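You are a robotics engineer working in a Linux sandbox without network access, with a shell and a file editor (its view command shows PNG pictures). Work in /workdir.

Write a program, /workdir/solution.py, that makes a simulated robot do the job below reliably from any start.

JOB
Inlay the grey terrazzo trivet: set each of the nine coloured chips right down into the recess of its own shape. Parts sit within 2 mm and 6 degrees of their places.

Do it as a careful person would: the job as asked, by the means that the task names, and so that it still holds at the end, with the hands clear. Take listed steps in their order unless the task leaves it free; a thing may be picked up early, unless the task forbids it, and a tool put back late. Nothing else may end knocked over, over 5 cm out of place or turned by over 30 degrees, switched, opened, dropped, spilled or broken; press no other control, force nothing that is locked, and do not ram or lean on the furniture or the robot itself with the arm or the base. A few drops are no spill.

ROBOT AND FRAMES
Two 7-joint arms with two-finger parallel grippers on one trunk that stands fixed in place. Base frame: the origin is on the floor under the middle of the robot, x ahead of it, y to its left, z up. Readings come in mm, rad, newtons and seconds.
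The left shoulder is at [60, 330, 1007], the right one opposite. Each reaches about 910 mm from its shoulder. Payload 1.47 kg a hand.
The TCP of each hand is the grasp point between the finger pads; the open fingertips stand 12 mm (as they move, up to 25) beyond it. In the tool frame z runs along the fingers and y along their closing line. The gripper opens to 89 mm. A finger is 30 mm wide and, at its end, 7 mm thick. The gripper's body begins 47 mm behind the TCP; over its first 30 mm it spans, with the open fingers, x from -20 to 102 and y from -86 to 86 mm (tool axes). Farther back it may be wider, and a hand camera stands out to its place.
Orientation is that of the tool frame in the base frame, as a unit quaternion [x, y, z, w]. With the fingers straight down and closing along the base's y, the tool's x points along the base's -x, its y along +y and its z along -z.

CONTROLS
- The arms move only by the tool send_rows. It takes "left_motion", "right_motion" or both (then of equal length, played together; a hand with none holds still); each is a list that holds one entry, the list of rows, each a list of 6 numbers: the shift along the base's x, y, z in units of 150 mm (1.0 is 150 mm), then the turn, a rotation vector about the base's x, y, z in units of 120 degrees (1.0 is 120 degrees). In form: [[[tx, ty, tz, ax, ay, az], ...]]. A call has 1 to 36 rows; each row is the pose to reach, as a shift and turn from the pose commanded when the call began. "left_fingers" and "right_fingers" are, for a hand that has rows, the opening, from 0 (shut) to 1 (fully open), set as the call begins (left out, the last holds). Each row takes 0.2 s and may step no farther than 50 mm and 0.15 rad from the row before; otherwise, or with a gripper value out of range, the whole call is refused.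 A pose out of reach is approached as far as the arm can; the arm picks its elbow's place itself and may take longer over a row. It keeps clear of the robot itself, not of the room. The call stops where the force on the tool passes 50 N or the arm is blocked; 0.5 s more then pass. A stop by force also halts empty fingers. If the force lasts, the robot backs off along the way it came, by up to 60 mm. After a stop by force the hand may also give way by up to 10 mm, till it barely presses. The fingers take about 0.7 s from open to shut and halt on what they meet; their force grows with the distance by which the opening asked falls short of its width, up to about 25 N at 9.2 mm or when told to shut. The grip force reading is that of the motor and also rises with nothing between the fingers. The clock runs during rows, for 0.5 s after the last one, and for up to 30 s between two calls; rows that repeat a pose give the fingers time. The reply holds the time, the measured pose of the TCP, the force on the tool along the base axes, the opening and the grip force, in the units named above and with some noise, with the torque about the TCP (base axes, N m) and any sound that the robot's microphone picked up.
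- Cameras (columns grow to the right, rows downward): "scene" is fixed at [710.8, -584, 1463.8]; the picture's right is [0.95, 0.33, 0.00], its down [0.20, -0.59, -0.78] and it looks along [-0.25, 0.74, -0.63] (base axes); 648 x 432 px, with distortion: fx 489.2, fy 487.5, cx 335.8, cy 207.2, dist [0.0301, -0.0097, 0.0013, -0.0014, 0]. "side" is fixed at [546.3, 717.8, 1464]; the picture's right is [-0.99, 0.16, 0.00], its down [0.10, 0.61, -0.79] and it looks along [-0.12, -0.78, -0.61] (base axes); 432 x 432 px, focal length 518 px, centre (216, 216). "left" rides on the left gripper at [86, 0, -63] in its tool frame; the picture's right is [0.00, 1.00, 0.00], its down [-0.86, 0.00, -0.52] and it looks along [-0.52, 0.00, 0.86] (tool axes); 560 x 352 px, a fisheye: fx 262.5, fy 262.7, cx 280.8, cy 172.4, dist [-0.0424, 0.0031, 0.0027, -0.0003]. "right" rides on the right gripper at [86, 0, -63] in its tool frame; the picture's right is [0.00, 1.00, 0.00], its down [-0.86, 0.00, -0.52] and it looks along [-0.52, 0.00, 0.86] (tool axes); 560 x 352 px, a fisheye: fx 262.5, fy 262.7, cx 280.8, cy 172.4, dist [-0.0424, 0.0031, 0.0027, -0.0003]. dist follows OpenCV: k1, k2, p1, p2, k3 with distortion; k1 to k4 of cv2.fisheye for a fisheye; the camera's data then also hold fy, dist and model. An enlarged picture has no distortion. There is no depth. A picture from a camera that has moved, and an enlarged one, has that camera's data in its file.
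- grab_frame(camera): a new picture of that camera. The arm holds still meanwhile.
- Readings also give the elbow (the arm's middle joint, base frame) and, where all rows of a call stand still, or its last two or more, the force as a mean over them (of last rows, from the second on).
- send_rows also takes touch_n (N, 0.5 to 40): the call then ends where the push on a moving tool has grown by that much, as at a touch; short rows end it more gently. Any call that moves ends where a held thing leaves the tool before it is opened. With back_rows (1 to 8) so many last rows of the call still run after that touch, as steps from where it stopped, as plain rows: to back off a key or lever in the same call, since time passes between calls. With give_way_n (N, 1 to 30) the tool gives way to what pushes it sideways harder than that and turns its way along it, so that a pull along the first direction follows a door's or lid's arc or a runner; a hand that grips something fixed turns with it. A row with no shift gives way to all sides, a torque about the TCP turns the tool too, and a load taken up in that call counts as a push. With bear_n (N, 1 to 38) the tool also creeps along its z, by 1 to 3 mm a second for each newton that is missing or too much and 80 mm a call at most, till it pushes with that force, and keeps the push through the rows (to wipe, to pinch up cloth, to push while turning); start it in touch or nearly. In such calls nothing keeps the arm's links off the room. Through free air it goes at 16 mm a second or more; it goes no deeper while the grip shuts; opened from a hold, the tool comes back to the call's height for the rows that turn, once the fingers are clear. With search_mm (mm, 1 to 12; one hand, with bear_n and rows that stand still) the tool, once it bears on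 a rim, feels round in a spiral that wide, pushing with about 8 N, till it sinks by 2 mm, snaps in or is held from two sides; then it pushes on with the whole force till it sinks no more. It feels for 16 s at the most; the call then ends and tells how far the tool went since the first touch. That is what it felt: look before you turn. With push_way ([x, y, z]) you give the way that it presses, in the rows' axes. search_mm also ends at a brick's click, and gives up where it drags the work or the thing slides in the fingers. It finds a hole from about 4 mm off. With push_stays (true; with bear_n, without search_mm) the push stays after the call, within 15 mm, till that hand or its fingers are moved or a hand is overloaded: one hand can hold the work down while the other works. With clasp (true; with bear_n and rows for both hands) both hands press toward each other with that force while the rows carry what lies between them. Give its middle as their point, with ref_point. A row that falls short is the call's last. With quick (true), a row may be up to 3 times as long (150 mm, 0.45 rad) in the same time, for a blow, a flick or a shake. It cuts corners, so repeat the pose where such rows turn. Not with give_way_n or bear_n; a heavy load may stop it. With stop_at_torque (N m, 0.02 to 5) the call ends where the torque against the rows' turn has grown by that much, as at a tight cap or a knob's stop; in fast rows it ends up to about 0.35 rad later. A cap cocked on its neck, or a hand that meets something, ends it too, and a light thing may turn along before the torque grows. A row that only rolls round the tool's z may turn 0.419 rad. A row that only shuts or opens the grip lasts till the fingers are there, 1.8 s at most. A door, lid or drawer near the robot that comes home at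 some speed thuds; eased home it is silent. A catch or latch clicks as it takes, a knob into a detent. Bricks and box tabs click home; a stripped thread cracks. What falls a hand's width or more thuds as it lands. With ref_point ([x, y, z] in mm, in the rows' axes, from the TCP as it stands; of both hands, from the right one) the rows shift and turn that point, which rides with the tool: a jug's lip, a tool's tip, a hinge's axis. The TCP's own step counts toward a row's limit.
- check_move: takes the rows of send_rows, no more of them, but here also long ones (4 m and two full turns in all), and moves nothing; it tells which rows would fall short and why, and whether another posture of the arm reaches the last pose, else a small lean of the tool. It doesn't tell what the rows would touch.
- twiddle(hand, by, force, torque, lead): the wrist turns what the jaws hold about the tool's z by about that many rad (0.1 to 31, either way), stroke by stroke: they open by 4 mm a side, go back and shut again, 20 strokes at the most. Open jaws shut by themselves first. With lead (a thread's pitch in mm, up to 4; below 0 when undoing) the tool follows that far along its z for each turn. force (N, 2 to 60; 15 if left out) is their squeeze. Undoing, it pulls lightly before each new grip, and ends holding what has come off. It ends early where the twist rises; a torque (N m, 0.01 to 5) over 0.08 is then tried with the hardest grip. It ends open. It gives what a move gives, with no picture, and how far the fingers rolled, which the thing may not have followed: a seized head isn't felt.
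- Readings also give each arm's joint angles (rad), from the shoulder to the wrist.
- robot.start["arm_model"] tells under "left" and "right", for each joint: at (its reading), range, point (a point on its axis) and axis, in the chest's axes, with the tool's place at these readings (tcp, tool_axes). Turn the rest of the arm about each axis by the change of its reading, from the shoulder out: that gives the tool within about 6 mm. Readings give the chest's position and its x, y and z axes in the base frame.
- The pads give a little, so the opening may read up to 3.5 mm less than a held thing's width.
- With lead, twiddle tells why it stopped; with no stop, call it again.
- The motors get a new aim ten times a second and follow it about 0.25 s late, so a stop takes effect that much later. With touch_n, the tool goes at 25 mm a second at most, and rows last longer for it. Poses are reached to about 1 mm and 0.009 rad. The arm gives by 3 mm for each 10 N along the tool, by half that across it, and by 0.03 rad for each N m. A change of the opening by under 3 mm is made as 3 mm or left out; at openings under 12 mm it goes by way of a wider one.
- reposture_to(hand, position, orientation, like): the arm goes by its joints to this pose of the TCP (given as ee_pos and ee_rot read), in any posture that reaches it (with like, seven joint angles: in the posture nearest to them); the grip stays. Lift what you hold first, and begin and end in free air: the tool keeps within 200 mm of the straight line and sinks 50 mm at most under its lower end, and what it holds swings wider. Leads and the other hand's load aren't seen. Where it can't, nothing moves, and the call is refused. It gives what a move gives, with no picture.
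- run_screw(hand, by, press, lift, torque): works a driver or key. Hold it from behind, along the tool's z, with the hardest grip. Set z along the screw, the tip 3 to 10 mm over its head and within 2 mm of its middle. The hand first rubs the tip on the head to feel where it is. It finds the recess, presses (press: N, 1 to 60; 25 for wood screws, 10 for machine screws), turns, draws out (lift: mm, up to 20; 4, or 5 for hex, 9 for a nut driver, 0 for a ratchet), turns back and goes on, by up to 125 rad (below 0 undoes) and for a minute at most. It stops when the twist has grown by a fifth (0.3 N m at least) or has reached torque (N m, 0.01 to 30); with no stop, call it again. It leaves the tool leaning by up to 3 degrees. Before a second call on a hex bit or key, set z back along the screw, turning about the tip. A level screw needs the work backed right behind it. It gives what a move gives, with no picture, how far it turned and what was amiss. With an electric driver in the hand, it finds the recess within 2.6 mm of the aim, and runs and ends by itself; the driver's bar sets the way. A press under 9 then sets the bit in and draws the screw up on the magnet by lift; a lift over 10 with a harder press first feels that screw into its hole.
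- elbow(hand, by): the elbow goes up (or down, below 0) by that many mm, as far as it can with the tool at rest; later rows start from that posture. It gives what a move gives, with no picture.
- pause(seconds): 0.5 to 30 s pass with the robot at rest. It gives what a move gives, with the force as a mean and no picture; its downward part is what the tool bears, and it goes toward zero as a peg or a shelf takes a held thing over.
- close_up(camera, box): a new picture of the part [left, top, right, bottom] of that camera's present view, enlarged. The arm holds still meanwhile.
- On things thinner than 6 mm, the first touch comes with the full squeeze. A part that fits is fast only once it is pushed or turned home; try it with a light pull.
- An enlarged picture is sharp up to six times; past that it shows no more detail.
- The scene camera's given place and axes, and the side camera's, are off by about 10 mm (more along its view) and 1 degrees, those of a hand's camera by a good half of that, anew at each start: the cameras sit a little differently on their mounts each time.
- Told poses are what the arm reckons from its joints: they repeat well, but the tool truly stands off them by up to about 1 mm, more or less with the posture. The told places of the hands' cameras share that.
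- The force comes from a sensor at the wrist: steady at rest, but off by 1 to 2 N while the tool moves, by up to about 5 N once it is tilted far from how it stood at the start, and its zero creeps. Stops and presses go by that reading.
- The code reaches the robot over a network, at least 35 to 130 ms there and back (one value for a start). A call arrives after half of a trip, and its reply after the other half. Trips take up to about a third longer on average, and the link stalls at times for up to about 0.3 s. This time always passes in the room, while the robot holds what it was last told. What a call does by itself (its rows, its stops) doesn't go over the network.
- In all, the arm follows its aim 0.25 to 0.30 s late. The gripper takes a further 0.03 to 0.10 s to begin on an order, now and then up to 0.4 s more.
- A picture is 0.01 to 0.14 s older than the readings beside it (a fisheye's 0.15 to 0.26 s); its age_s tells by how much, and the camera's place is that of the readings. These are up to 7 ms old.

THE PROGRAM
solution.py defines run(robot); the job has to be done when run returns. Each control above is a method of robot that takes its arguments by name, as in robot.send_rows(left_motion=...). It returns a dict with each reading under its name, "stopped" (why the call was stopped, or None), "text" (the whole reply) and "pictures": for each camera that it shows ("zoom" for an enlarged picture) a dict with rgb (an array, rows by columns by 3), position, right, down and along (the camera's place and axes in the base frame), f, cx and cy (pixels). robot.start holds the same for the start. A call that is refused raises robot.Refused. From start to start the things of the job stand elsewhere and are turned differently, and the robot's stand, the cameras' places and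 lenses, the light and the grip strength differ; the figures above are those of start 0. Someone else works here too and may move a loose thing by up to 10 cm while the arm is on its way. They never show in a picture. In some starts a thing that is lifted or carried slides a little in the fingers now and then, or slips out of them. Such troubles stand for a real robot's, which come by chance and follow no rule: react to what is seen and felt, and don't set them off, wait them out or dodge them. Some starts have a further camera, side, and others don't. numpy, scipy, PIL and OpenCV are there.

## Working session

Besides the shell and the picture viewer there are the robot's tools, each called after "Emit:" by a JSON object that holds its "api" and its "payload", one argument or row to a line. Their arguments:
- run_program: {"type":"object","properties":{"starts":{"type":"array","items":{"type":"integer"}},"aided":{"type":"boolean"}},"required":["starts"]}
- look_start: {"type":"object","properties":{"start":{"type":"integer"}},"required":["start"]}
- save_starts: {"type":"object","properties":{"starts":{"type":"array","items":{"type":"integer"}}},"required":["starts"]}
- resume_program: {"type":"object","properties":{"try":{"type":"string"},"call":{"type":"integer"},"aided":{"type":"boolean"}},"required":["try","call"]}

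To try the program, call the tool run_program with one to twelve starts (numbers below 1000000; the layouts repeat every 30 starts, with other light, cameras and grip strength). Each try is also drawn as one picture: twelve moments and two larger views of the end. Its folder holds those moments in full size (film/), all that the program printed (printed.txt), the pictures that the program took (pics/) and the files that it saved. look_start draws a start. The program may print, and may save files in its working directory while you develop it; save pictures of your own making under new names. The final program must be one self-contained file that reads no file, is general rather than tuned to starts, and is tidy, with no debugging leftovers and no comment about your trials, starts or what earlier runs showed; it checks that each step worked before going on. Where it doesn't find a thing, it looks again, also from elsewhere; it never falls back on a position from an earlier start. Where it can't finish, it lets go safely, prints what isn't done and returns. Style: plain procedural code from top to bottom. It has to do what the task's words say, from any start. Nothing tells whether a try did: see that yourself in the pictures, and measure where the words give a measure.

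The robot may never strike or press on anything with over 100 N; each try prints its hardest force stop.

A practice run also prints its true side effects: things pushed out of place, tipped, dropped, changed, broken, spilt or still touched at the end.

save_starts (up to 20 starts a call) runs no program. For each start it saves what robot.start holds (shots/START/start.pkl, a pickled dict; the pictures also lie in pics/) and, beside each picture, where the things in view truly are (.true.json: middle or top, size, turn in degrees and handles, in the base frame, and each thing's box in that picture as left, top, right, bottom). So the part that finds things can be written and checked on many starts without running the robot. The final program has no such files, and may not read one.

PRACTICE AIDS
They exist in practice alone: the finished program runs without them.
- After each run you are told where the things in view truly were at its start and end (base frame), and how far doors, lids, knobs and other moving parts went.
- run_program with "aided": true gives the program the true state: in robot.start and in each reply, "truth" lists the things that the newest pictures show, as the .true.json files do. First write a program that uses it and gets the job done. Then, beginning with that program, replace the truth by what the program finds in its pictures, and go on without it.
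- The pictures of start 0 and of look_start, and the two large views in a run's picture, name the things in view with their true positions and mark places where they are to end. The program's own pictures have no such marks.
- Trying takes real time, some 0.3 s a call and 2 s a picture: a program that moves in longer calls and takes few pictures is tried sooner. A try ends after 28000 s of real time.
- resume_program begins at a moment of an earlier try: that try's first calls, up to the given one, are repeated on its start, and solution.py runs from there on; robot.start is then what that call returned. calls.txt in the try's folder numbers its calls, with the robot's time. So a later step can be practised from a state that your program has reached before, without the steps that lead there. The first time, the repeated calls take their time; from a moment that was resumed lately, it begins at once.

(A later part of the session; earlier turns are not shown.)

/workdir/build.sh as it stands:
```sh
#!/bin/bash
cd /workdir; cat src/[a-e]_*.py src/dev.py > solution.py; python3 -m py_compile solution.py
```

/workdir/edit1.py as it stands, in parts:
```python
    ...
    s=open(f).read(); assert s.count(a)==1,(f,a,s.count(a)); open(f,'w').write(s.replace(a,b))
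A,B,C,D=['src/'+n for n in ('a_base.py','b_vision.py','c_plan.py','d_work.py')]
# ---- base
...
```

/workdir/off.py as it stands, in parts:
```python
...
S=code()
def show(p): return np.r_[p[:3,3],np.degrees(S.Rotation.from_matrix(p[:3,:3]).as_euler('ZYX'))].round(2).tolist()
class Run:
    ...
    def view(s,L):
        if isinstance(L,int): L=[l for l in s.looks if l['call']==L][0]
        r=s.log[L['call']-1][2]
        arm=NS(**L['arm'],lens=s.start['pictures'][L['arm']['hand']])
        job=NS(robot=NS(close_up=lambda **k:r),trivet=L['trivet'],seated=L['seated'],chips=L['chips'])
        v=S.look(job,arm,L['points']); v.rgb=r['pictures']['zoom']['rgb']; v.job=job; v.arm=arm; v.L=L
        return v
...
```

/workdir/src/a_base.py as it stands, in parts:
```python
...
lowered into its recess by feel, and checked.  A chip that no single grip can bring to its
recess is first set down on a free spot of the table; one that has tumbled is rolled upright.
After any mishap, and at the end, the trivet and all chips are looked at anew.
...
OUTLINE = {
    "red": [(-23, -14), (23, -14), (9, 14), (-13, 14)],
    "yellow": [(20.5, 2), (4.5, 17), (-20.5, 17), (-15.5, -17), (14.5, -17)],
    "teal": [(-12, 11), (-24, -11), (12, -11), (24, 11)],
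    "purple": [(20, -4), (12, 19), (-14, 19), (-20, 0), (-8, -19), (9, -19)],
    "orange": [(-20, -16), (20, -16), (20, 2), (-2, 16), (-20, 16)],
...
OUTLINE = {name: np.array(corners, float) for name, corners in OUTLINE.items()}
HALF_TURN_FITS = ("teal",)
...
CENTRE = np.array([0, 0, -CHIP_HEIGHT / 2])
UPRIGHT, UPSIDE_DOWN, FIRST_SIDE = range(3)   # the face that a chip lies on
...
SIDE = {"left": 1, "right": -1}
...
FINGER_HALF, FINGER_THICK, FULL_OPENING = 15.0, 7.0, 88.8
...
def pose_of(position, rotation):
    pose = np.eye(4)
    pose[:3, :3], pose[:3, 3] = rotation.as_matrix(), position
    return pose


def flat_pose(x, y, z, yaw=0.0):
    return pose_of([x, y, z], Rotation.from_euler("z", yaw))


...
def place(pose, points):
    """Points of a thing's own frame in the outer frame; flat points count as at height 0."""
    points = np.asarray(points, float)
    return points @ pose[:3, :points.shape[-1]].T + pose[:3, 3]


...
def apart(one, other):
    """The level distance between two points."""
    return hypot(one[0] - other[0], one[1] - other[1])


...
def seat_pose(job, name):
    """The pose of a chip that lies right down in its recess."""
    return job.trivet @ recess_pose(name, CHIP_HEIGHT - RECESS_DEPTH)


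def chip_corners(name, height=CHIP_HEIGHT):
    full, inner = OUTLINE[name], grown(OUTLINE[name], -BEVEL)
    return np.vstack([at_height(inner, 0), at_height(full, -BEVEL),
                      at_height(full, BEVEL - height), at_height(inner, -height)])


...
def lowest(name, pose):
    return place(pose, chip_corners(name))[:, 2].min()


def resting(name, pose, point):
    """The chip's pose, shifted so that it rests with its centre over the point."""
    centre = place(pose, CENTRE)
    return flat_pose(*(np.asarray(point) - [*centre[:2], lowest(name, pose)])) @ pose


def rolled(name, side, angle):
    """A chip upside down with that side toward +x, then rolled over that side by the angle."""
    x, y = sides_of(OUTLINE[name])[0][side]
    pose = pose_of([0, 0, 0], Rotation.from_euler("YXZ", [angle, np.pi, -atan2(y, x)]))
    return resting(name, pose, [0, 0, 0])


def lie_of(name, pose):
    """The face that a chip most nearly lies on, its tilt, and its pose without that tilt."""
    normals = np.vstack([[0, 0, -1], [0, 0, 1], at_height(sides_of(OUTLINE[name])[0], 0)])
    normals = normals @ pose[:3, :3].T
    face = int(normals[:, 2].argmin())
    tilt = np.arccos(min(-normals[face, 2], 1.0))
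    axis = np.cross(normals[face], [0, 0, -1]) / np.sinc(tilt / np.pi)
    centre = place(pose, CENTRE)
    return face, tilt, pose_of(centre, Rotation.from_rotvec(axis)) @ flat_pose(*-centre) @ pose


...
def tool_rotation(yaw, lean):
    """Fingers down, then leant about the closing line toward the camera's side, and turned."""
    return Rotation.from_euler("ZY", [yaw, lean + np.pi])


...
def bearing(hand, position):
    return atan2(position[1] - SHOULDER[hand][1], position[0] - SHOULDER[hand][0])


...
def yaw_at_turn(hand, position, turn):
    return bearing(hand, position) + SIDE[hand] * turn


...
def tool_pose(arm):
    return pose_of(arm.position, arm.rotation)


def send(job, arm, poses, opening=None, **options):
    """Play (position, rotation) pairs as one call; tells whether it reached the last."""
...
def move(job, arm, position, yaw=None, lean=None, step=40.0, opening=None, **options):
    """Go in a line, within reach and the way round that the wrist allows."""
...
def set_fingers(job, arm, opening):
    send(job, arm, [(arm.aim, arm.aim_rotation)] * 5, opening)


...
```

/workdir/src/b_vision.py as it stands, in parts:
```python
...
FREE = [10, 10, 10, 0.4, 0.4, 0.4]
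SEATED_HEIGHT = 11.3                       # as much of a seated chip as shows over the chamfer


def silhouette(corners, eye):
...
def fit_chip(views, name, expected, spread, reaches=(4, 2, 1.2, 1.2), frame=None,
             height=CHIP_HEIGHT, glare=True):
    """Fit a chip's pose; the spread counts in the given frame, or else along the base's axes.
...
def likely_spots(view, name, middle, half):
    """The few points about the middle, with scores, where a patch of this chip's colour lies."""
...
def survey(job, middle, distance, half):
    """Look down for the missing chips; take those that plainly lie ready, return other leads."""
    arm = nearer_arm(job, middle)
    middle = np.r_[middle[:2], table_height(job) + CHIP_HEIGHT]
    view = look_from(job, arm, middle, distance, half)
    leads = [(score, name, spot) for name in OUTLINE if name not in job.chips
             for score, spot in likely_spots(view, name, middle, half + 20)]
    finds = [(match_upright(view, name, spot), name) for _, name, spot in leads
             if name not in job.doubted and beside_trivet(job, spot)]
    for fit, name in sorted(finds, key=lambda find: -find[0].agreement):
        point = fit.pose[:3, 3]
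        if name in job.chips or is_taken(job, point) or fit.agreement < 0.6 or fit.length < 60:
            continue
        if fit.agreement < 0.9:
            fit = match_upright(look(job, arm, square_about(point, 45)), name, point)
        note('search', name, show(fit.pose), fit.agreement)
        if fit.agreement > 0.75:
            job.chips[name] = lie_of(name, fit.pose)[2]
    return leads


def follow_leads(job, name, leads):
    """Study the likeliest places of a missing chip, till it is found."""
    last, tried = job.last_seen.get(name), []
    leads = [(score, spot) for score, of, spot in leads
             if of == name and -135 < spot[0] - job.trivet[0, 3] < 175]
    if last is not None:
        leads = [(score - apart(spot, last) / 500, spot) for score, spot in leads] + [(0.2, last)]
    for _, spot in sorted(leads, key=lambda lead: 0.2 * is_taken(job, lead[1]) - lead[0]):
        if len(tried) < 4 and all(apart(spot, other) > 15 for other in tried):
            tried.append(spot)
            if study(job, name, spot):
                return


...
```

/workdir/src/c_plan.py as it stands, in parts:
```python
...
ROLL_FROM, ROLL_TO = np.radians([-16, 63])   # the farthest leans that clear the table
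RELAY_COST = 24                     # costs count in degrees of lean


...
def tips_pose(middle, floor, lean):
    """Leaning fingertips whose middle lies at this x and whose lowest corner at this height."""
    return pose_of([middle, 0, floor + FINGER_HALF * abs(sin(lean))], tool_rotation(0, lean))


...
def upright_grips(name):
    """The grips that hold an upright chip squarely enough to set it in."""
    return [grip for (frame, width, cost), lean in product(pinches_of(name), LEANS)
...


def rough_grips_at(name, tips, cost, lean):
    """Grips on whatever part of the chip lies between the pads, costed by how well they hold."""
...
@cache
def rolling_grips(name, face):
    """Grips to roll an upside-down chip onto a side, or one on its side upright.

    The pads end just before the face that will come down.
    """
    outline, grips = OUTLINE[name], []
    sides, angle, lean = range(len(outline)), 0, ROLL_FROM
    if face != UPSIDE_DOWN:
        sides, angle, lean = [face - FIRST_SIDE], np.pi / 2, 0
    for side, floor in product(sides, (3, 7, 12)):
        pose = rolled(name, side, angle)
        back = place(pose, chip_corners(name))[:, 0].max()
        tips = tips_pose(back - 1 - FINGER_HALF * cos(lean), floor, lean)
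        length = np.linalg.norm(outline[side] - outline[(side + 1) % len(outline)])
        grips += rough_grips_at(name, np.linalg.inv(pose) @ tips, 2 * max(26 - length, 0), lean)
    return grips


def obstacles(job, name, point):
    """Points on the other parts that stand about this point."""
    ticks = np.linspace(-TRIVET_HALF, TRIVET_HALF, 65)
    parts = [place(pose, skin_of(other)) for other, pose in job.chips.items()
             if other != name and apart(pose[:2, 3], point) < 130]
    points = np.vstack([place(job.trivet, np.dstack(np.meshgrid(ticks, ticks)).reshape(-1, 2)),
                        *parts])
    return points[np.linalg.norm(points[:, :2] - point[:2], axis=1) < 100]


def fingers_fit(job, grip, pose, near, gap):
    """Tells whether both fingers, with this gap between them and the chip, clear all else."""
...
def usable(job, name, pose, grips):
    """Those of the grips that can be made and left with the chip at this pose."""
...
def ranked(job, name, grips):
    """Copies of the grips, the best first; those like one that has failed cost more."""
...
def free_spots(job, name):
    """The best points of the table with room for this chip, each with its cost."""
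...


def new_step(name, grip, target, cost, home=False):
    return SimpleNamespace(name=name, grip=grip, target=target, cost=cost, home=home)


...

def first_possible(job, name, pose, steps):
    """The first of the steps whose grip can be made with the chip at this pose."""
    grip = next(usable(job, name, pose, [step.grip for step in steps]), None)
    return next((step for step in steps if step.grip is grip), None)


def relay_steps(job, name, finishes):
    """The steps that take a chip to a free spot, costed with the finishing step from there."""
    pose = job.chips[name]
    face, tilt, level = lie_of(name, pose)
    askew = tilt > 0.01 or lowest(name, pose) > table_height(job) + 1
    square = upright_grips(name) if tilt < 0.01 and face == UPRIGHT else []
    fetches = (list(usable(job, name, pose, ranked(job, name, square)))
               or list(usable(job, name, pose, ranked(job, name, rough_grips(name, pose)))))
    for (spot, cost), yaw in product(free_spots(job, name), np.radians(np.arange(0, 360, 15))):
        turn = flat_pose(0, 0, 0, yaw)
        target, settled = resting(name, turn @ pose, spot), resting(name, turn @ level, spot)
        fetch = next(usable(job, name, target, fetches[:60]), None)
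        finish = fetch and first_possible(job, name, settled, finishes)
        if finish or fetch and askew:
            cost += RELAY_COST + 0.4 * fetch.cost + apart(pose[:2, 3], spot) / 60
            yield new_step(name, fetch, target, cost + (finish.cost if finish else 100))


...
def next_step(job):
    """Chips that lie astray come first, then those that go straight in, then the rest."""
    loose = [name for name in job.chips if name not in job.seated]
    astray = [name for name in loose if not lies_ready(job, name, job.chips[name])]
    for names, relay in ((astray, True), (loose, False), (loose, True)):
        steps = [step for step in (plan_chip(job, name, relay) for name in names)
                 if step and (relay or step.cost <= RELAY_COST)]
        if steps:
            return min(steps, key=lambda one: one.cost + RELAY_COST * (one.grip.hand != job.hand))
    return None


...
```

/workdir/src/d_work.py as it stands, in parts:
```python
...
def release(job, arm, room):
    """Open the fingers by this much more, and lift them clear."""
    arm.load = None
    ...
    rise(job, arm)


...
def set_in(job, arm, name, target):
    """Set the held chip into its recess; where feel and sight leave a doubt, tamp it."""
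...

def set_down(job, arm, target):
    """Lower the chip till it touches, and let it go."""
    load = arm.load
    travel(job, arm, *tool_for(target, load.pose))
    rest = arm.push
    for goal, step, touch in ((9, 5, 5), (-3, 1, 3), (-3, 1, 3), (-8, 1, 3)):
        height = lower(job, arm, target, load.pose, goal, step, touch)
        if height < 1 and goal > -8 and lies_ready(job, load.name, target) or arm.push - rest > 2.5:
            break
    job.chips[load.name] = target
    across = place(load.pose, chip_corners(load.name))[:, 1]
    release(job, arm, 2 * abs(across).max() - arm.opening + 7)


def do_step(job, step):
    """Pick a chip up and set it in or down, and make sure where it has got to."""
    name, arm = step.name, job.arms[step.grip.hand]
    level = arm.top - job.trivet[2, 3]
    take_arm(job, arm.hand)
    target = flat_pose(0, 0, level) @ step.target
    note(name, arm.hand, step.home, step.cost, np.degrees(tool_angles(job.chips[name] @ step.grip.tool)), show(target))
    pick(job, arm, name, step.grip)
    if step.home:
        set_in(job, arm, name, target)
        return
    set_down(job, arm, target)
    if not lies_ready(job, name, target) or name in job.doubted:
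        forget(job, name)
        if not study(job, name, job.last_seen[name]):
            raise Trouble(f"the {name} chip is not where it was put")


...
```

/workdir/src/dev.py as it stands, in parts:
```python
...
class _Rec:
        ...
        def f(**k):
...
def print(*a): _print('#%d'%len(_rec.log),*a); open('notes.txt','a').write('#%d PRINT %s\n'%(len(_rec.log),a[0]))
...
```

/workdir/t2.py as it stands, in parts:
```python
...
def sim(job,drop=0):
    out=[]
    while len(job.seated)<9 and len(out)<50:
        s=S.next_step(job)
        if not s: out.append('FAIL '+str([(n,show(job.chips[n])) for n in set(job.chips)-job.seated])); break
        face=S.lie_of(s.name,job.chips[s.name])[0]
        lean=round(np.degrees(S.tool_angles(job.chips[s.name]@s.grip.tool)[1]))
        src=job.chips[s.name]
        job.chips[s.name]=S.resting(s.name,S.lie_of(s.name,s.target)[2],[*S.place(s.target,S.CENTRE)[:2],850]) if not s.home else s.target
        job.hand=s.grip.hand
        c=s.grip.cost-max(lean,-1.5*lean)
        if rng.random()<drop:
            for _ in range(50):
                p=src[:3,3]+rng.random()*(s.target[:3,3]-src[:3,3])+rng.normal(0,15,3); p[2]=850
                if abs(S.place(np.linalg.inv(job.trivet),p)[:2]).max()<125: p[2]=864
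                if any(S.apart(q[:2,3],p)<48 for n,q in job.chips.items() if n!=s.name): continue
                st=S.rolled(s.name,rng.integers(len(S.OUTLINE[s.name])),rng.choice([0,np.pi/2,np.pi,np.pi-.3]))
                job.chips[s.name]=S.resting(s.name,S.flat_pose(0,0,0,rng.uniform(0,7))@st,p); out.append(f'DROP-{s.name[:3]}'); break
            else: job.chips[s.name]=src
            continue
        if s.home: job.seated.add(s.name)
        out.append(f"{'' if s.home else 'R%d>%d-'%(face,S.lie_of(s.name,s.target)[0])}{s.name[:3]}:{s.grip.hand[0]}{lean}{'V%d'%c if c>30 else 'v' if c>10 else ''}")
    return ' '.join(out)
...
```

View /workdir/v/a.png

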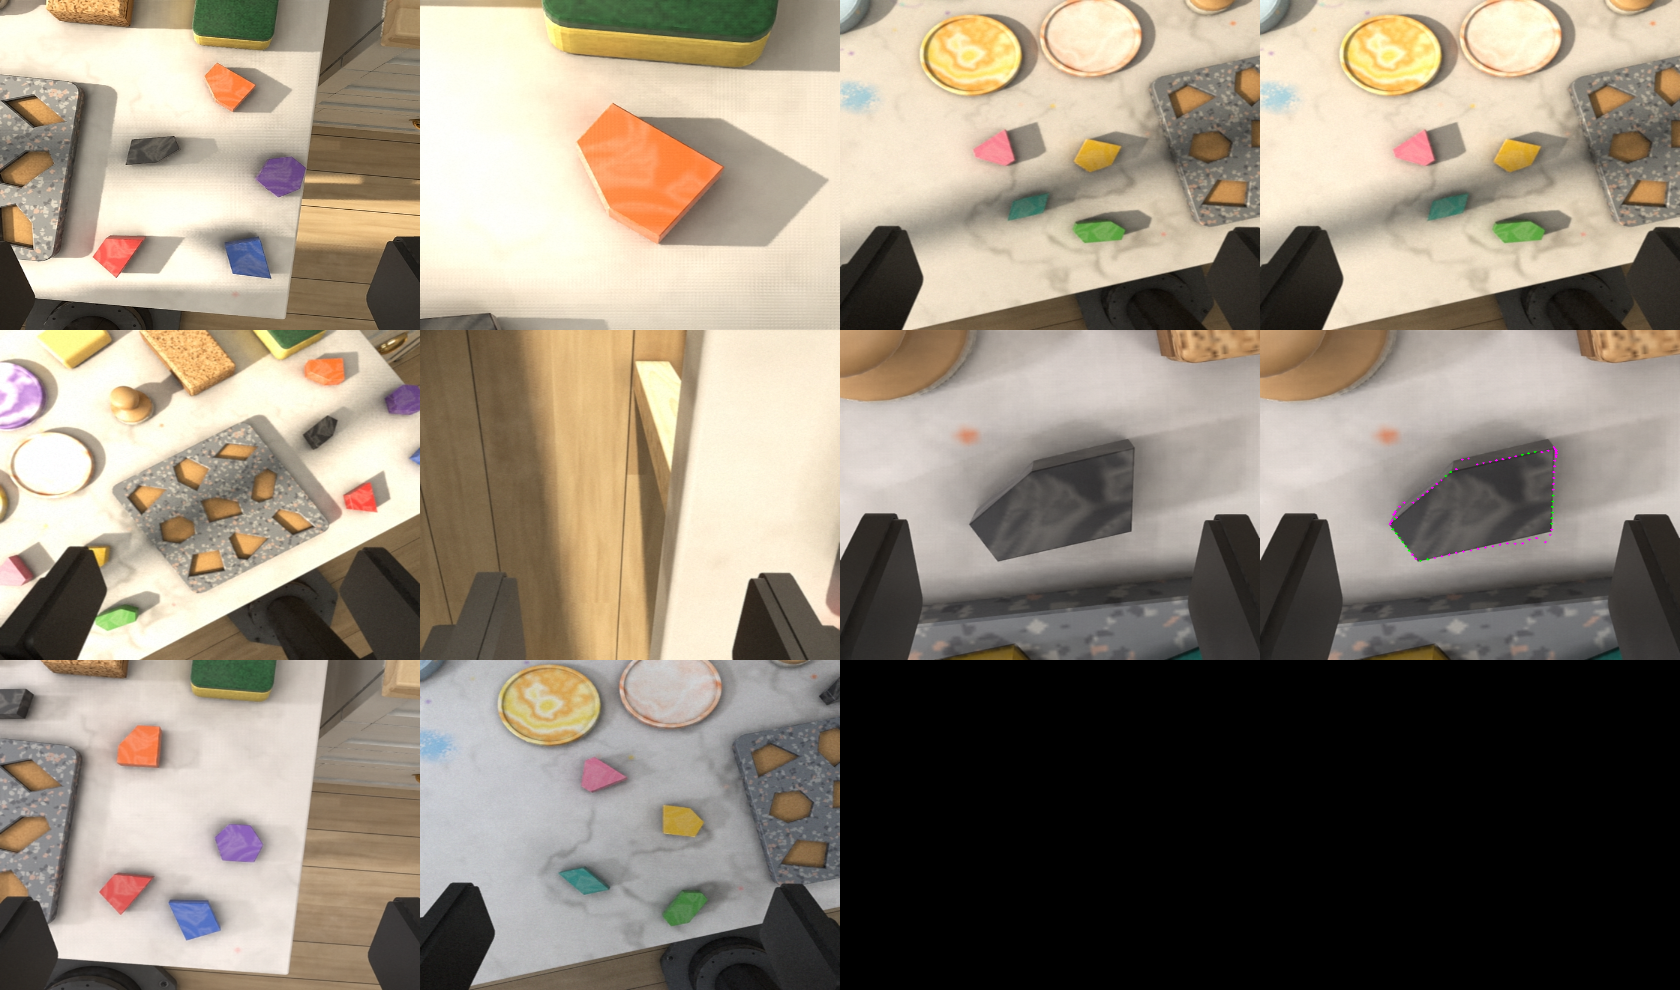

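```bash
cd /workdir; cat > edit2.py <<'E'
def sub(f,a,b):
    s=open(f).read(); assert s.count(a)==1,(f,a,s.count(a)); open(f,'w').write(s.replace(a,b))
A,B,C,D=['src/'+n for n in ('a_base.py','b_vision.py','c_plan.py','d_work.py')]
sub(A,'''def lie_of(name, pose):''','''def tipping(name, pose, angle):
    """The motion that tips a chip which stands on a side over its edge, toward its underside."""
    edge = np.r_[place(pose, 2 * CENTRE)[:2], lowest(name, pose)]
    axis = np.cross(pose[:3, 2], [0, 0, 1])
    return pose_of(edge, Rotation.from_rotvec(angle * axis)) @ flat_pose(*-edge)


def lie_of(name, pose):''')
sub(A,"one that has tumbled is rolled upright.","one that has tumbled is righted there.")
# vision: leads only over the bench
sub(B,'''             for score, spot in likely_spots(view, name, middle, half + 20)]
''','''             for score, spot in likely_spots(view, name, middle, half + 20)
             if STRIP[0] < spot[0] - job.trivet[0, 3] < STRIP[1]]
''')
sub(B,'''    leads = [(score, spot) for score, of, spot in leads
             if of == name and -135 < spot[0] - job.trivet[0, 3] < 175]
''','''    leads = [(score, spot) for score, of, spot in leads if of == name]
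''')
sub(B,'''SEATED_HEIGHT = 11.3                       # as much of a seated chip as shows over the chamfer
''','''SEATED_HEIGHT = 11.3                       # as much of a seated chip as shows over the chamfer
STRIP = (-135, 230)                        # the bench before and behind the trivet's middle
''')
# plan
s=open(C).read()
a=s.index('@cache\ndef rolling_grips'); b=s.index('def obstacles')
s=s[:a]+'''@cache
def rolling_grips(name):
    """Grips to roll an upside-down chip onto a side or, less surely, onto a corner.

    The pads end just before the part that will come down.
    """
    outline, grips = OUTLINE[name], []
    for side, turn, floor in product(range(len(outline)), (0, -0.5, 0.5), (3, 7)):
        pose = flat_pose(0, 0, 0, turn * np.pi) @ rolled(name, side, 0)
        back = place(pose, chip_corners(name))[:, 0].max()
        tips = tips_pose(back - 1 - FINGER_HALF * cos(ROLL_FROM), floor, ROLL_FROM)
        length = np.linalg.norm(outline[side] - outline[(side + 1) % len(outline)])
        cost = 30 if turn else 2 * max(26 - length, 0)
        grips += rough_grips_at(name, np.linalg.inv(pose) @ tips, cost, ROLL_FROM)
    return grips


@cache
def tipping_grips(name, side):
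    """Grips on the two faces of a chip that stands on this side, high enough to tip it over."""
    pose, grips = rolled(name, side, np.pi / 2), []
    top = place(pose, chip_corners(name))[:, 2].max()
    for flip, depth, shift in product((-0.5, 0.5), (7.5, 11, 15), (0, -7, 7)):
        if top - depth > 14:
            tips = flat_pose(0, shift, 0, flip * np.pi) @ tips_pose(0, top - depth, 0)
            grips += rough_grips_at(name, np.linalg.inv(pose) @ tips, 0, 0)
    return grips


'''+s[b:]
a=s.index('def new_step'); b=s.index('def first_possible')
s=s[:a]+'''def new_step(name, grip, target, cost, ending):
    """A step ends with the chip set "in", set "down", or stood and tipped "over"."""
    return SimpleNamespace(name=name, grip=grip, target=target, cost=cost, ending=ending)


def inlay_steps(job, name):
    seat = seat_pose(job, name)
    if any(apart(pose[:2, 3], seat[:2, 3]) < 52 for other, pose in job.chips.items()
           if other != name and other not in job.seated):
        return
    for turn in (0, np.pi) if name in HALF_TURN_FITS else (0,):
        target = seat @ flat_pose(0, 0, 0, turn)
        for grip in usable(job, name, target, ranked(job, name, upright_grips(name))):
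            yield new_step(name, grip, target, grip.cost, "in")


def rolling_steps(job, name):
    for spot, cost in free_spots(job, name):
        for grip in ranked(job, name, rolling_grips(name)):
            if spot[1] * SIDE[grip.hand] > 0:
                tool = pose_of(spot, tool_rotation(yaw_at_turn(grip.hand, spot, np.pi), ROLL_TO))
                target = resting(name, tool @ np.linalg.inv(grip.tool), spot)
                if any(usable(job, name, target, [grip])):
                    yield new_step(name, grip, target, grip.cost / 2 + cost, "down")


def tipping_steps(job, name, side):
    """The chip is tipped toward the shoulder, and so stood a little beyond its spot."""
    for spot, cost in free_spots(job, name):
        hand = "left" if spot[1] > 0 else "right"
        yaw = bearing(hand, spot) + np.pi
        target = flat_pose(*spot, yaw) @ flat_pose(-15, 0, 0) @ rolled(name, side, np.pi / 2)
        tipped, near = tipping(name, target, TIP_TO) @ target, obstacles(job, name, spot)
        for grip in usable(job, name, target, ranked(job, name, tipping_grips(name, side))):
            if grip.hand == hand and fingers_fit(job, grip, tipped, near, 3.5):
                yield new_step(name, grip, target, grip.cost / 2 + cost, "over")


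def finishing_steps(job, name, face):
    """The steps, best first, that set an upright chip in, or turn a tumbled one onward."""
    if face == UPRIGHT:
        steps = inlay_steps(job, name)
    elif face == UPSIDE_DOWN:
        steps = rolling_steps(job, name)
    else:
        steps = tipping_steps(job, name, face - FIRST_SIDE)
    return sorted(steps, key=lambda step: step.cost)


'''+s[b:]
open(C,'w').write(s)
sub(C,"cost + (finish.cost if finish else 100))",'cost + (finish.cost if finish else 100), "down")')
sub(C,'''RELAY_COST = 24                     # costs count in degrees of lean
''','''TIP_TO = np.radians(46)             # tipped this far, every chip falls onto its underside
RELAY_COST = 24                     # costs count in degrees of lean
MOST_MISHAPS = 12                   # after so many, a chip is left alone
''')
sub(C,'''    loose = [name for name in job.chips if name not in job.seated]
''','''    loose = [name for name in job.chips
             if name not in job.seated and len(job.failed[name]) < MOST_MISHAPS]
''')
# work
sub(D,'''def set_down(job, arm, target):
    """Lower the chip till it touches, and let it go."""
''','''def touch_down(job, arm, target):
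    """Carry the chip to a pose, and lower it till it touches."""
''')
sub(D,'''    job.chips[load.name] = target
    across = place(load.pose, chip_corners(load.name))[:, 1]
    release(job, arm, 2 * abs(across).max() - arm.opening + 7)
''','''

def set_down(job, arm, target):
    load = arm.load
    touch_down(job, arm, target)
    job.chips[load.name] = target
    across = place(load.pose, chip_corners(load.name))[:, 1]
    release(job, arm, 2 * abs(across).max() - arm.opening + 7)


def tip_over(job, arm, target):
    """Stand the chip on the table, tip it past its balance, and draw the fingers off it."""
    name = arm.load.name
    touch_down(job, arm, target)
    tools = [flat_pose(0, 0, 1.5) @ tipping(name, target, angle) @ tool_pose(arm)
             for angle in np.linspace(0, TIP_TO, 10)]
    send(job, arm, [(tool[:3, 3], Rotation.from_matrix(tool[:3, :3])) for tool in tools])
    arm.load, job.chips[name] = None, tipping(name, target, np.pi / 2) @ target
    set_fingers(job, arm, arm.opening + 4)
    send(job, arm, [(arm.aim + arm.aim_rotation.apply([0, 0, -back]), arm.aim_rotation)
                    for back in (3, 6, 9, 12, 16, 20, 30, 40)])
    move(job, arm, arm.aim + [0, 0, 20])
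''')
sub(D,'''    if step.home:
        set_in(job, arm, name, target)
        return
    set_down(job, arm, target)
''','''    if step.ending == "in":
        set_in(job, arm, name, target)
        return
    if step.ending == "over":
        tip_over(job, arm, target)
    else:
        set_down(job, arm, target)
''')
sub(D,"arm.hand, step.home,","arm.hand, step.ending,")
s=open('t2.py').read()
s=s.replace("        face=S.lie_of","        s.home=s.ending=='in'\n        if s.ending=='over': s.target=S.tipping(s.name,s.target,np.pi/2)@s.target\n        face=S.lie_of")
open('t2.py','w').write(s)
E
python3 edit2.py && ./build.sh; cat > t9.py <<'E'
from off import *
for n in S.OUTLINE:
    print(n,sorted(round(g.cost-24) for g in S.rolling_grips(n) if g.hand=='left')[:10],[sorted(round(g.cost) for g in S.tipping_grips(n,k) if g.hand=='left')[:1] for k in range(len(S.OUTLINE[n]))])
    for k in range(len(S.OUTLINE[n])):
        p=S.rolled(n,k,np.pi/2); q=S.tipping(n,p,np.pi/2)@p
        assert q[2,2]>.999 and abs(S.lowest(n,q))<1e-6,(n,k,show(q))
E
python3 t9.py; timeout 500 python3 t2.py 20 50 0.3 | cut -c1-300
```

```text
red [23, 25, 42, 42, 42, 42, 43, 43, 43, 43] [[5], [5], [5], [5]]
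yellow [23, 29, 36, 42, 43, 43, 43, 43, 43, 43] [[5], [5], [5], [5], [5]]
teal [41, 41, 41, 41, 41, 41, 41, 41, 42, 42] [[5], [11], [5], [11]]
purple [15, 22, 29, 31, 33, 34, 38, 43, 43, 43] [[5], [5], [5], [5], [5], [5]]
orange [12, 12, 26, 27, 28, 28, 28, 29, 34, 42] [[5], [5], [5], [5], [5]]
green [25, 29, 42, 42, 42, 42, 42, 42, 42, 42] [[5], [5], [11], [5], [5], [11]]
blue [12, 13, 13, 14, 31, 42, 42, 42, 42, 42] [[5], [5], [5], [5]]
pink [26, 42, 42, 42, 44, 44, 44, 44, 44, 45] [[5], [5], [5], [5], [5]]
black [26, 36, 41, 41, 41, 41, 42, 42, 43, 44] [[5], [5], [5], [5], [5]]
20 red:l0 yel:l0 DROP-gre DROP-gre gre:l0 pin:l0 tea:l8 ora:r0 blu:r0 bla:r0 pur:r8 0.5
21 gre:l0 pin:l0 red:l8 yel:l8 tea:l15 DROP-pur ora:r8 DROP-blu R3>0-blu:l0 blu:l0 pur:r26 R0>0-bla:r0 bla:r0 1.1
22 pin:l0 red:l15 pur:r0 ora:r0 DROP-gre gre:r0 DROP-blu R3>0-blu:r0 blu:r0 bla:r0 yel:r8 tea:r15 0.4
23 red:l0 DROP-yel R4>0-yel:l0 pin:l0 yel:l0 DROP-tea R0>0-tea:r0V36 DROP-tea DROP-tea R0>0-tea:r0V36 tea:r0 DROP-pur R3>0-pur:r0 pur:r0 ora:r0 gre:r0 DROP-blu R5>0-blu:l0 blu:l0 bla:r0 1.2
24 DROP-pin pin:l0 DROP-red R0>0-red:r0v red:r0 DROP-yel DROP-yel R0>0-yel:l0v yel:r0 pur:r0 DROP-ora R1>1-ora:r0 R1>6-ora:r-16v R6>0-ora:r0 DROP-ora ora:r0 gre:r0 blu:r0 bla:r0 tea:r15 1.7
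25 DROP-gre pin:l0 R0>0-gre:l0v DROP-gre DROP-gre DROP-gre DROP-gre DROP-gre R0>0-gre:l0v gre:l0 DROP-red R3>0-red:l0 DROP-red red:l0 yel:l8 tea:l15 blu:r0 DROP-bla DROP-bla bla:r0 ora:r15 pur:r-12 1.5
26 red:l0 yel:l0 gre:l0 DROP-pin pin:l0 tea:l8 DROP-bla R0>0-bla:r0v bla:r0 blu:r8 pur:r15v DROP-ora R3>3-ora:r15 R3>0-ora:r0 ora:r15 1.8
27 DROP-red DROP-red R2>2-red:l0 R2>0-red:r0 ora:r0 pur:r15 red:l0 yel:l0 gre:l0 blu:l0 bla:l0 pin:l0 tea:l8 0.6
28 red:l0 gre:l0 DROP-blu R0>0-blu:l0v blu:l0 pin:l0 yel:l8 DROP-tea R1>1-tea:l0 R1>4-tea:l-16V40 R4>0-tea:l0 tea:l15 ora:l21 bla:r0 R0>0-pur:r0 pur:l0 1.8
29 yel:l0 gre:l0 pin:l0 DROP-red DROP-red red:l0 DROP-tea R5>0-tea:l0v tea:l8 pur:r0 ora:r0 blu:r0 bla:r0 1.0
30 DROP-red R2>0-red:r0 ora:r0 DROP-blu R1>1-blu:r0 DROP-blu DROP-blu R5>0-blu:r0 DROP-gre DROP-gre R0>0-gre:l0V32 yel:l0 DROP-gre R1>4-gre:l-16v DROP-gre R7>0-gre:l0v gre:l0 DROP-bla bla:l0 DROP-pin pin:l0 tea:l8 DROP-blu R3>0-blu:l0 blu:l0 pur:r15 R0>0-red:r0 DROP-red R0>0-red:l0v red:l0 2.3
31 DROP-pin pin:l0 pur:r0 gre:r0 blu:r0 DROP-ora DROP-ora R1>1-ora:r0 R1>6-ora:r-16v R6>0-ora:r0 ora:r0 bla:r21 DROP-tea R1>1-tea:r0 DROP-tea tea:r0 DROP-red DROP-red R2>0-red:r0 DROP-red R5>0-red:r0 red:r15v DROP-yel DROP-yel R1>1-yel:l0v R1>2-yel:l-16v DROP-yel R0>0-yel:l0v DROP-yel R3>0-yel:l0 ye
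32 DROP-pin R0>0-pin:l0v pin:l0 gre:l8 yel:l21 tea:l21 blu:r0 bla:r0 ora:r8 pur:r8v red:r21v 0.7
33 pin:l0 yel:l8 tea:l15 pur:r0 ora:r0 gre:r0 blu:r0 bla:r0 red:r8 0.3
34 pin:l0 pur:r0 blu:r0 DROP-bla R1>1-bla:r0 R1>6-bla:r-16v R6>0-bla:r0 bla:r0 DROP-ora DROP-ora R1>1-ora:r0 R1>6-ora:r-16v R6>0-ora:r0 ora:r0 gre:r8 DROP-tea R0>0-tea:r15v tea:r0 red:r15v yel:l26 3.9
35 pin:l0 gre:l8 yel:l15 tea:l15 blu:r0 bla:r0 ora:r15 R0>0-pur:r0 pur:r8 red:r21v 1.1
36 pin:l0 DROP-red DROP-red DROP-red R1>1-red:r0 R1>4-red:r-16v R4>0-red:r0 blu:r0 DROP-pur R1>1-pur:r0v R1>3-pur:r-16v R3>0-pur:r0 pur:r8 ora:r15 gre:l8 DROP-yel DROP-yel DROP-yel R0>0-yel:r0v yel:r8 DROP-tea R2>0-tea:l0 DROP-tea DROP-tea R4>0-tea:l0 tea:l21 red:r21v R0>0-bla:r0 bla:r0 4.3
37 pin:l0 DROP-blu R1>1-blu:r0 R1>5-blu:r-16v R5>0-blu:r0 blu:r0 bla:r0 pur:r15 DROP-tea DROP-tea DROP-tea DROP-tea DROP-tea DROP-tea DROP-tea yel:r31 tea:r31 red:r21v R0>0-ora:r21 DROP-ora ora:r0 R0>0-gre:r15v gre:r0 7.2
38 DROP-red red:l0 DROP-yel DROP-yel R0>0-yel:l0V40 DROP-yel yel:l0 DROP-tea DROP-tea DROP-tea tea:l0 blu:l0 pin:l0 gre:l0v bla:r0 ora:r8 DROP-pur R0>0-pur:r0 pur:l0 1.4
39 DROP-pin pin:l0 pur:r0 ora:r0 blu:r0 gre:r8 DROP-bla R1>1-bla:r0 R1>6-bla:r-16v DROP-bla tea:r21 R0>0-bla:r0 bla:r0 red:r-12v yel:l26 3.1
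40 red:l0 yel:l0 DROP-gre DROP-gre R0>0-gre:l0v gre:l0 pin:l0 tea:l8 ora:r0 blu:r0 bla:r0 pur:r8 0.6
41 gre:l0 pin:l0 DROP-red red:l8 tea:l15 DROP-yel yel:l8 bla:r0 ora:r8 blu:r8 pur:r26 0.5
42 DROP-pin DROP-pin DROP-pin DROP-pin R4>0-pin:r0 DROP-pur DROP-pur pur:r0 ora:r0 DROP-gre R0>0-gre:l0V44 yel:l8v gre:r0 blu:r0 pin:r0 tea:r15 red:r8v DROP-bla DROP-bla R1>1-bla:r0 R1>6-bla:r-16v DROP-bla DROP-bla bla:r0 3.6
43 DROP-red R0>0-red:r0v pur:r0 ora:r0 gre:r0 blu:r0 bla:r0 red:l0 DROP-yel DROP-yel pin:l0 tea:l8 yel:l8v 0.5
44 pin:l0 DROP-red R1>1-red:r0 DROP-red R3>0-red:r0 DROP-red DROP-red DROP-red DROP-red R5>0-red:r0 red:r0 DROP-yel yel:r0v DROP-pur R1>1-pur:r0v R1>3-pur:l-16v R3>0-pur:l0 DROP-pur pur:r0 DROP-ora R0>0-ora:r0v DROP-ora R2>0-ora:r0 ora:r0 gre:r0 DROP-blu R0>0-blu:r0 blu:r0 tea:r15 R0>0-bla:r0 DROP-b
45 red:l0 DROP-gre R7>0-gre:r0v gre:r0 blu:r0 bla:r0 ora:r15 pur:r8v DROP-pin R0>0-pin:l0V30 pin:l0 yel:l8 DROP-tea R5>0-tea:l0v DROP-tea tea:l15 0.7
46 DROP-red DROP-red DROP-red R1>1-red:l0 R1>4-red:l-16v DROP-red R1>4-red:l-16v R4>0-red:l0 red:l0 yel:l0 gre:l0 pin:l0 DROP-tea R1>1-tea:l0 R1>2-tea:l-16V40 R2>0-tea:l0 tea:l8 DROP-bla DROP-bla DROP-bla DROP-bla DROP-bla DROP-bla DROP-bla R0>0-bla:r0v bla:r0 DROP-blu R0>0-blu:r0v ora:r15 DROP-blu 
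47 red:l0 DROP-yel R0>0-yel:l0v DROP-yel DROP-gre R6>0-gre:l0 DROP-gre R4>0-gre:l0v gre:l0 DROP-blu R2>0-blu:l0 blu:l0 pin:l0 DROP-yel R2>0-yel:l0 yel:l0 bla:l0 tea:l8 ora:r0 DROP-pur pur:l0 1.1
48 red:l0 DROP-gre R1>1-gre:l0 R1>7-gre:l-16v DROP-gre R1>1-gre:l0 R1>7-gre:l-16v R7>0-gre:l0v gre:l0 DROP-blu blu:l0 pin:l0 yel:l8 DROP-tea tea:l15 bla:r0 DROP-ora ora:l21 pur:l31 2.2
49 DROP-yel R0>0-yel:l0v DROP-yel DROP-yel yel:l0 pin:l0 red:l8 tea:l8 pur:r0 ora:r0 gre:r0 DROP-blu R0>0-blu:l0v DROP-blu blu:l0 bla:r0 1.2
```

```bash
cd /workdir; sed -i 's/for tool in tools\])/for tool in tools],\n         touch_n=10)/' src/d_work.py; ./build.sh; cat > t11.py <<'E'
from off import *
import time
res={'hover':[],'seat':[]}
def multi(v,name,pose,**k):
    fits=[S.fit_chip([v],name,pose,S.LYING,**k)]
    if fits[0].agreement<0.9:
        for a in np.arange(8)*np.pi/4:
            fits.append(S.fit_chip([v],name,S.flat_pose(1.5*np.cos(a),1.5*np.sin(a),0)@pose,S.LYING,(1.5,1.0,1.0),**k))
    return fits[0],max(fits,key=lambda f:f.agreement)
for d in sorted(glob.glob('runs/014_*')+glob.glob('runs/015_*')):
    if d.endswith('63'): continue
    R=Run(d); prev=None
    for L in R.looks:
        if L['by'][0]=='pick' and not(prev and prev['by'][0]=='pick' and prev['step'] is L['step']):
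            name=L['step'].name; pose=L['chips'][name]; kind='hover'; k={}
        elif L['by'][0]=='set_in': name=L['step'].name; pose=L['chips'][name]; kind='seat'; k=dict(height=S.SEATED_HEIGHT)
        else: prev=L; continue
        prev=L
        a,b=multi(R.view(L),name,pose,**k)
        o=lambda f:np.array(show(np.linalg.inv(pose)@f.pose))[[0,1,3]]
        res[kind].append([a.agreement,b.agreement,*o(a),*o(b)])
        if b.agreement-a.agreement>0.1 or b.agreement<0.7: print(d[5:],L['call'],kind,name,round(a.agreement,2),o(a),'->',round(b.agreement,2),o(b),flush=True)
    del R
for k,a in res.items():
    a=np.array(a); print(k,len(a),a[:,:2].mean(0),np.median(np.hypot(a[:,2],a[:,3])),np.median(np.hypot(a[:,5],a[:,6])))
E
timeout 570 python3 t11.py
```

```text
014_start33 172 seat black 0.69 [1.27 0.26 0.89] -> 0.69 [1.27 0.26 0.89]
014_start36 92 seat black 0.59 [0.2  0.6  0.32] -> 0.65 [ 0.21  0.71 -0.02]
014_start36 124 seat orange 0.16 [ 0.05  0.59 -0.37] -> 0.76 [-0.34 -0.18 -0.3 ]
014_start36 262 seat purple 0.62 [0.64 1.13 0.07] -> 0.81 [ 0.54 -0.01  0.37]
014_start38 139 seat teal 0.83 [-0.24 -0.82  0.75] -> 0.93 [ 0.06 -0.43  0.16]
014_start38 157 seat black 0.59 [ 1.05 -0.06 -1.35] -> 0.9 [0.94 0.36 0.18]
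014_start40 197 seat purple 0.58 [ 0.97  0.62 -0.91] -> 0.94 [ 0.27 -0.1  -0.08]
014_start42 125 hover blue 0.0 [ 0.36  0.6  -0.08] -> 0.0 [ 0.36  0.6  -0.08]
014_start42 249 seat black 0.67 [ 1.53 -0.81  0.21] -> 0.83 [ 1.27 -0.8   0.64]
014_start44 54 seat pink 0.72 [ 0.16 -0.47 -0.09] -> 0.94 [-0.97  0.07 -0.07]
014_start44 139 seat teal 0.7 [-0.08 -0.17  1.25] -> 0.96 [-0.18 -0.3   0.5 ]
014_start44 200 seat red 0.76 [0.4  0.2  0.24] -> 0.92 [0.33 0.19 0.16]
014_start46 139 seat black 0.62 [ 0.67 -0.46 -0.43] -> 0.64 [ 0.66 -0.46 -0.41]
014_start47 99 seat black 0.71 [ 0.45 -0.23 -0.84] -> 0.83 [ 0.34 -0.44 -1.51]
014_start47 148 seat purple 0.65 [ 0.56 -0.2   1.66] -> 0.8 [-0.34  0.39  0.55]
014_start48 193 seat purple 0.45 [0.63 0.15 0.19] -> 0.72 [-0.15 -0.18 -0.45]
014_start49 144 hover black 0.74 [ 0.54  0.2  -0.03] -> 0.93 [ 0.54  0.19 -0.05]
014_start49 158 seat black 0.73 [ 1.73  0.36 -0.33] -> 0.88 [ 1.32 -0.1  -0.7 ]
015_start60 43 hover red 0.01 [ 0.77 -0.32 16.18] -> 0.01 [ 0.77 -0.32 16.18]
015_start61 155 seat black 0.73 [ 1.    0.01 -0.2 ] -> 0.83 [ 0.97  0.03 -0.13]
015_start62 46 hover orange 0.24 [ 2.19  2.7  -0.19] -> 0.24 [ 2.19  2.7  -0.19]
015_start64 191 seat teal 0.78 [ 0.01 -0.61  0.71] -> 0.91 [ 0.45  0.02 -0.62]
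015_start65 87 seat pink 0.66 [-0.76 -0.03 -0.07] -> 0.66 [-0.76 -0.03 -0.07]
015_start65 121 seat teal 0.64 [ 0.23 -0.46  1.33] -> 0.92 [ 0.7   0.25 -0.13]
015_start66 47 hover red 0.2 [  8.07   1.29 -16.71] -> 0.2 [  8.07   1.29 -16.71]
015_start66 85 seat black 0.66 [ 0.76 -0.77 -0.4 ] -> 0.66 [ 0.76 -0.77 -0.4 ]
015_start71 186 hover black 0.24 [ 1.39  0.33 -3.05] -> 0.88 [ 1.19 -1.43  0.37]
015_start71 242 seat black 0.63 [ 0.81 -0.16  0.45] -> 0.69 [ 0.72 -0.14  0.54]
015_start74 220 seat yellow 0.66 [-0.01 -0.44 -0.14] -> 0.84 [-0.27 -0.7  -0.39]
hover 246 [0.96747132 0.97206627] 0.8394909240090689 0.8394909240090689
seat 206 [0.83856874 0.87286509] 0.6776783381809272 0.6637010176732951
```

Emit:
{"api": "resume_program", "payload": {
  "try": "015_start63",
  "call": 215
}}

```text
start 63: the program crashed; ended at 435 s after 0 calls; force stops 0; side effects: none; picture: runs/016_start63/film.png
truly, at the start (base frame, mm): grey terrazzo trivet middle [613.0, 16.0, 857.0], turned -93.0 degrees; red chip middle [528.0, -129.0, 858.0], turned -118.0 degrees; yellow chip middle [620.0, 169.0, 858.0], turned 138.0 degrees; teal chip middle [517.0, 262.0, 858.0], turned 95.0 degrees; purple chip middle [600.0, -269.0, 858.0], turned -72.0 degrees; orange chip middle [704.0, -161.0, 858.0], turned -93.0 degrees; green chip middle [545.0, 165.0, 858.0], turned -150.0 degrees; blue chip middle [515.0, -215.0, 858.0], turned 134.0 degrees; pink chip middle [577.0, 259.0, 858.0], turned 129.0 degrees; black chip middle [633.0, -168.0, 858.0], turned 91.0 degrees
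truly, at the end (base frame, mm): grey terrazzo trivet middle [613.0, 16.0, 857.0], turned -93.0 degrees; red chip middle [680.0, 78.0, 866.0], turned -73.0 degrees; yellow chip middle [677.0, 15.0, 866.0], turned 22.0 degrees; teal chip middle [625.0, 132.0, 861.0], turned 151.0 degrees; purple chip middle [600.0, -269.0, 858.0], turned -72.0 degrees; orange chip middle [704.0, -161.0, 858.0], turned -93.0 degrees; green chip middle [611.0, -45.0, 866.0], turned -43.0 degrees; blue chip middle [515.0, -215.0, 858.0], turned 134.0 degrees; pink chip middle [555.0, 24.0, 866.0], turned 107.0 degrees; black chip middle [633.0, -168.0, 858.0], turned 91.0 degrees; orange coaster middle [780.0, 130.0, 855.0], turned -90.0 degrees; felt wax buffer middle [800.0, 0.0, 873.0], turned -90.0 degrees; yellow coaster middle [790.0, 250.0, 855.0], turned -90.0 degrees; sanding block middle [830.0, -100.0, 865.0], turned 0.0 degrees; purple coaster middle [900.0, 120.0, 855.0], turned -90.0 degrees; block of beeswax middle [920.0, 0.0, 861.0], turned -82.0 degrees
truly, parts that move: spray bottle trigger turns from 0 (shut) to 20 (open) degrees: -0 at the start, -0 to -0 on the way, -0 at the end
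Traceback (most recent call last):
  File "solution.py", line 1590, in run
    try: _run(_rec)
         ~~~~^^^^^^
  File "solution.py", line 1519, in run
    robot=robot, arms={hand: new_arm(robot.start, hand) for hand in SIDE}, hand="right",
                             ~~~~~~~^^^^^^^^^^^^^^^^^^^
  File "solution.py", line 288, in new_arm
    arm = SimpleNamespace(hand=hand, lens=start["pictures"][hand], mount=MOUNT.copy(),
                                          ~~~~~~~~~~~~~~~~~^^^^^^
KeyError: 'left'

During handling of the above exception, another exception occurred:

Traceback (most recent call last):
  File "solution.py", line 1592, in run
    _print('calls',len(_rec.log),'cpu',round(_time.process_time()),'wall',round(_time.time()-t),'clock',[r for _,_,r in _rec.log if 'clock' in r][-1]['clock'])
                                                                                                        ~~~~~~~~~~~~~~~~~~~~~~~~~~~~~~~~~~~~~~~~~^^^^
IndexError: list index out of range
```

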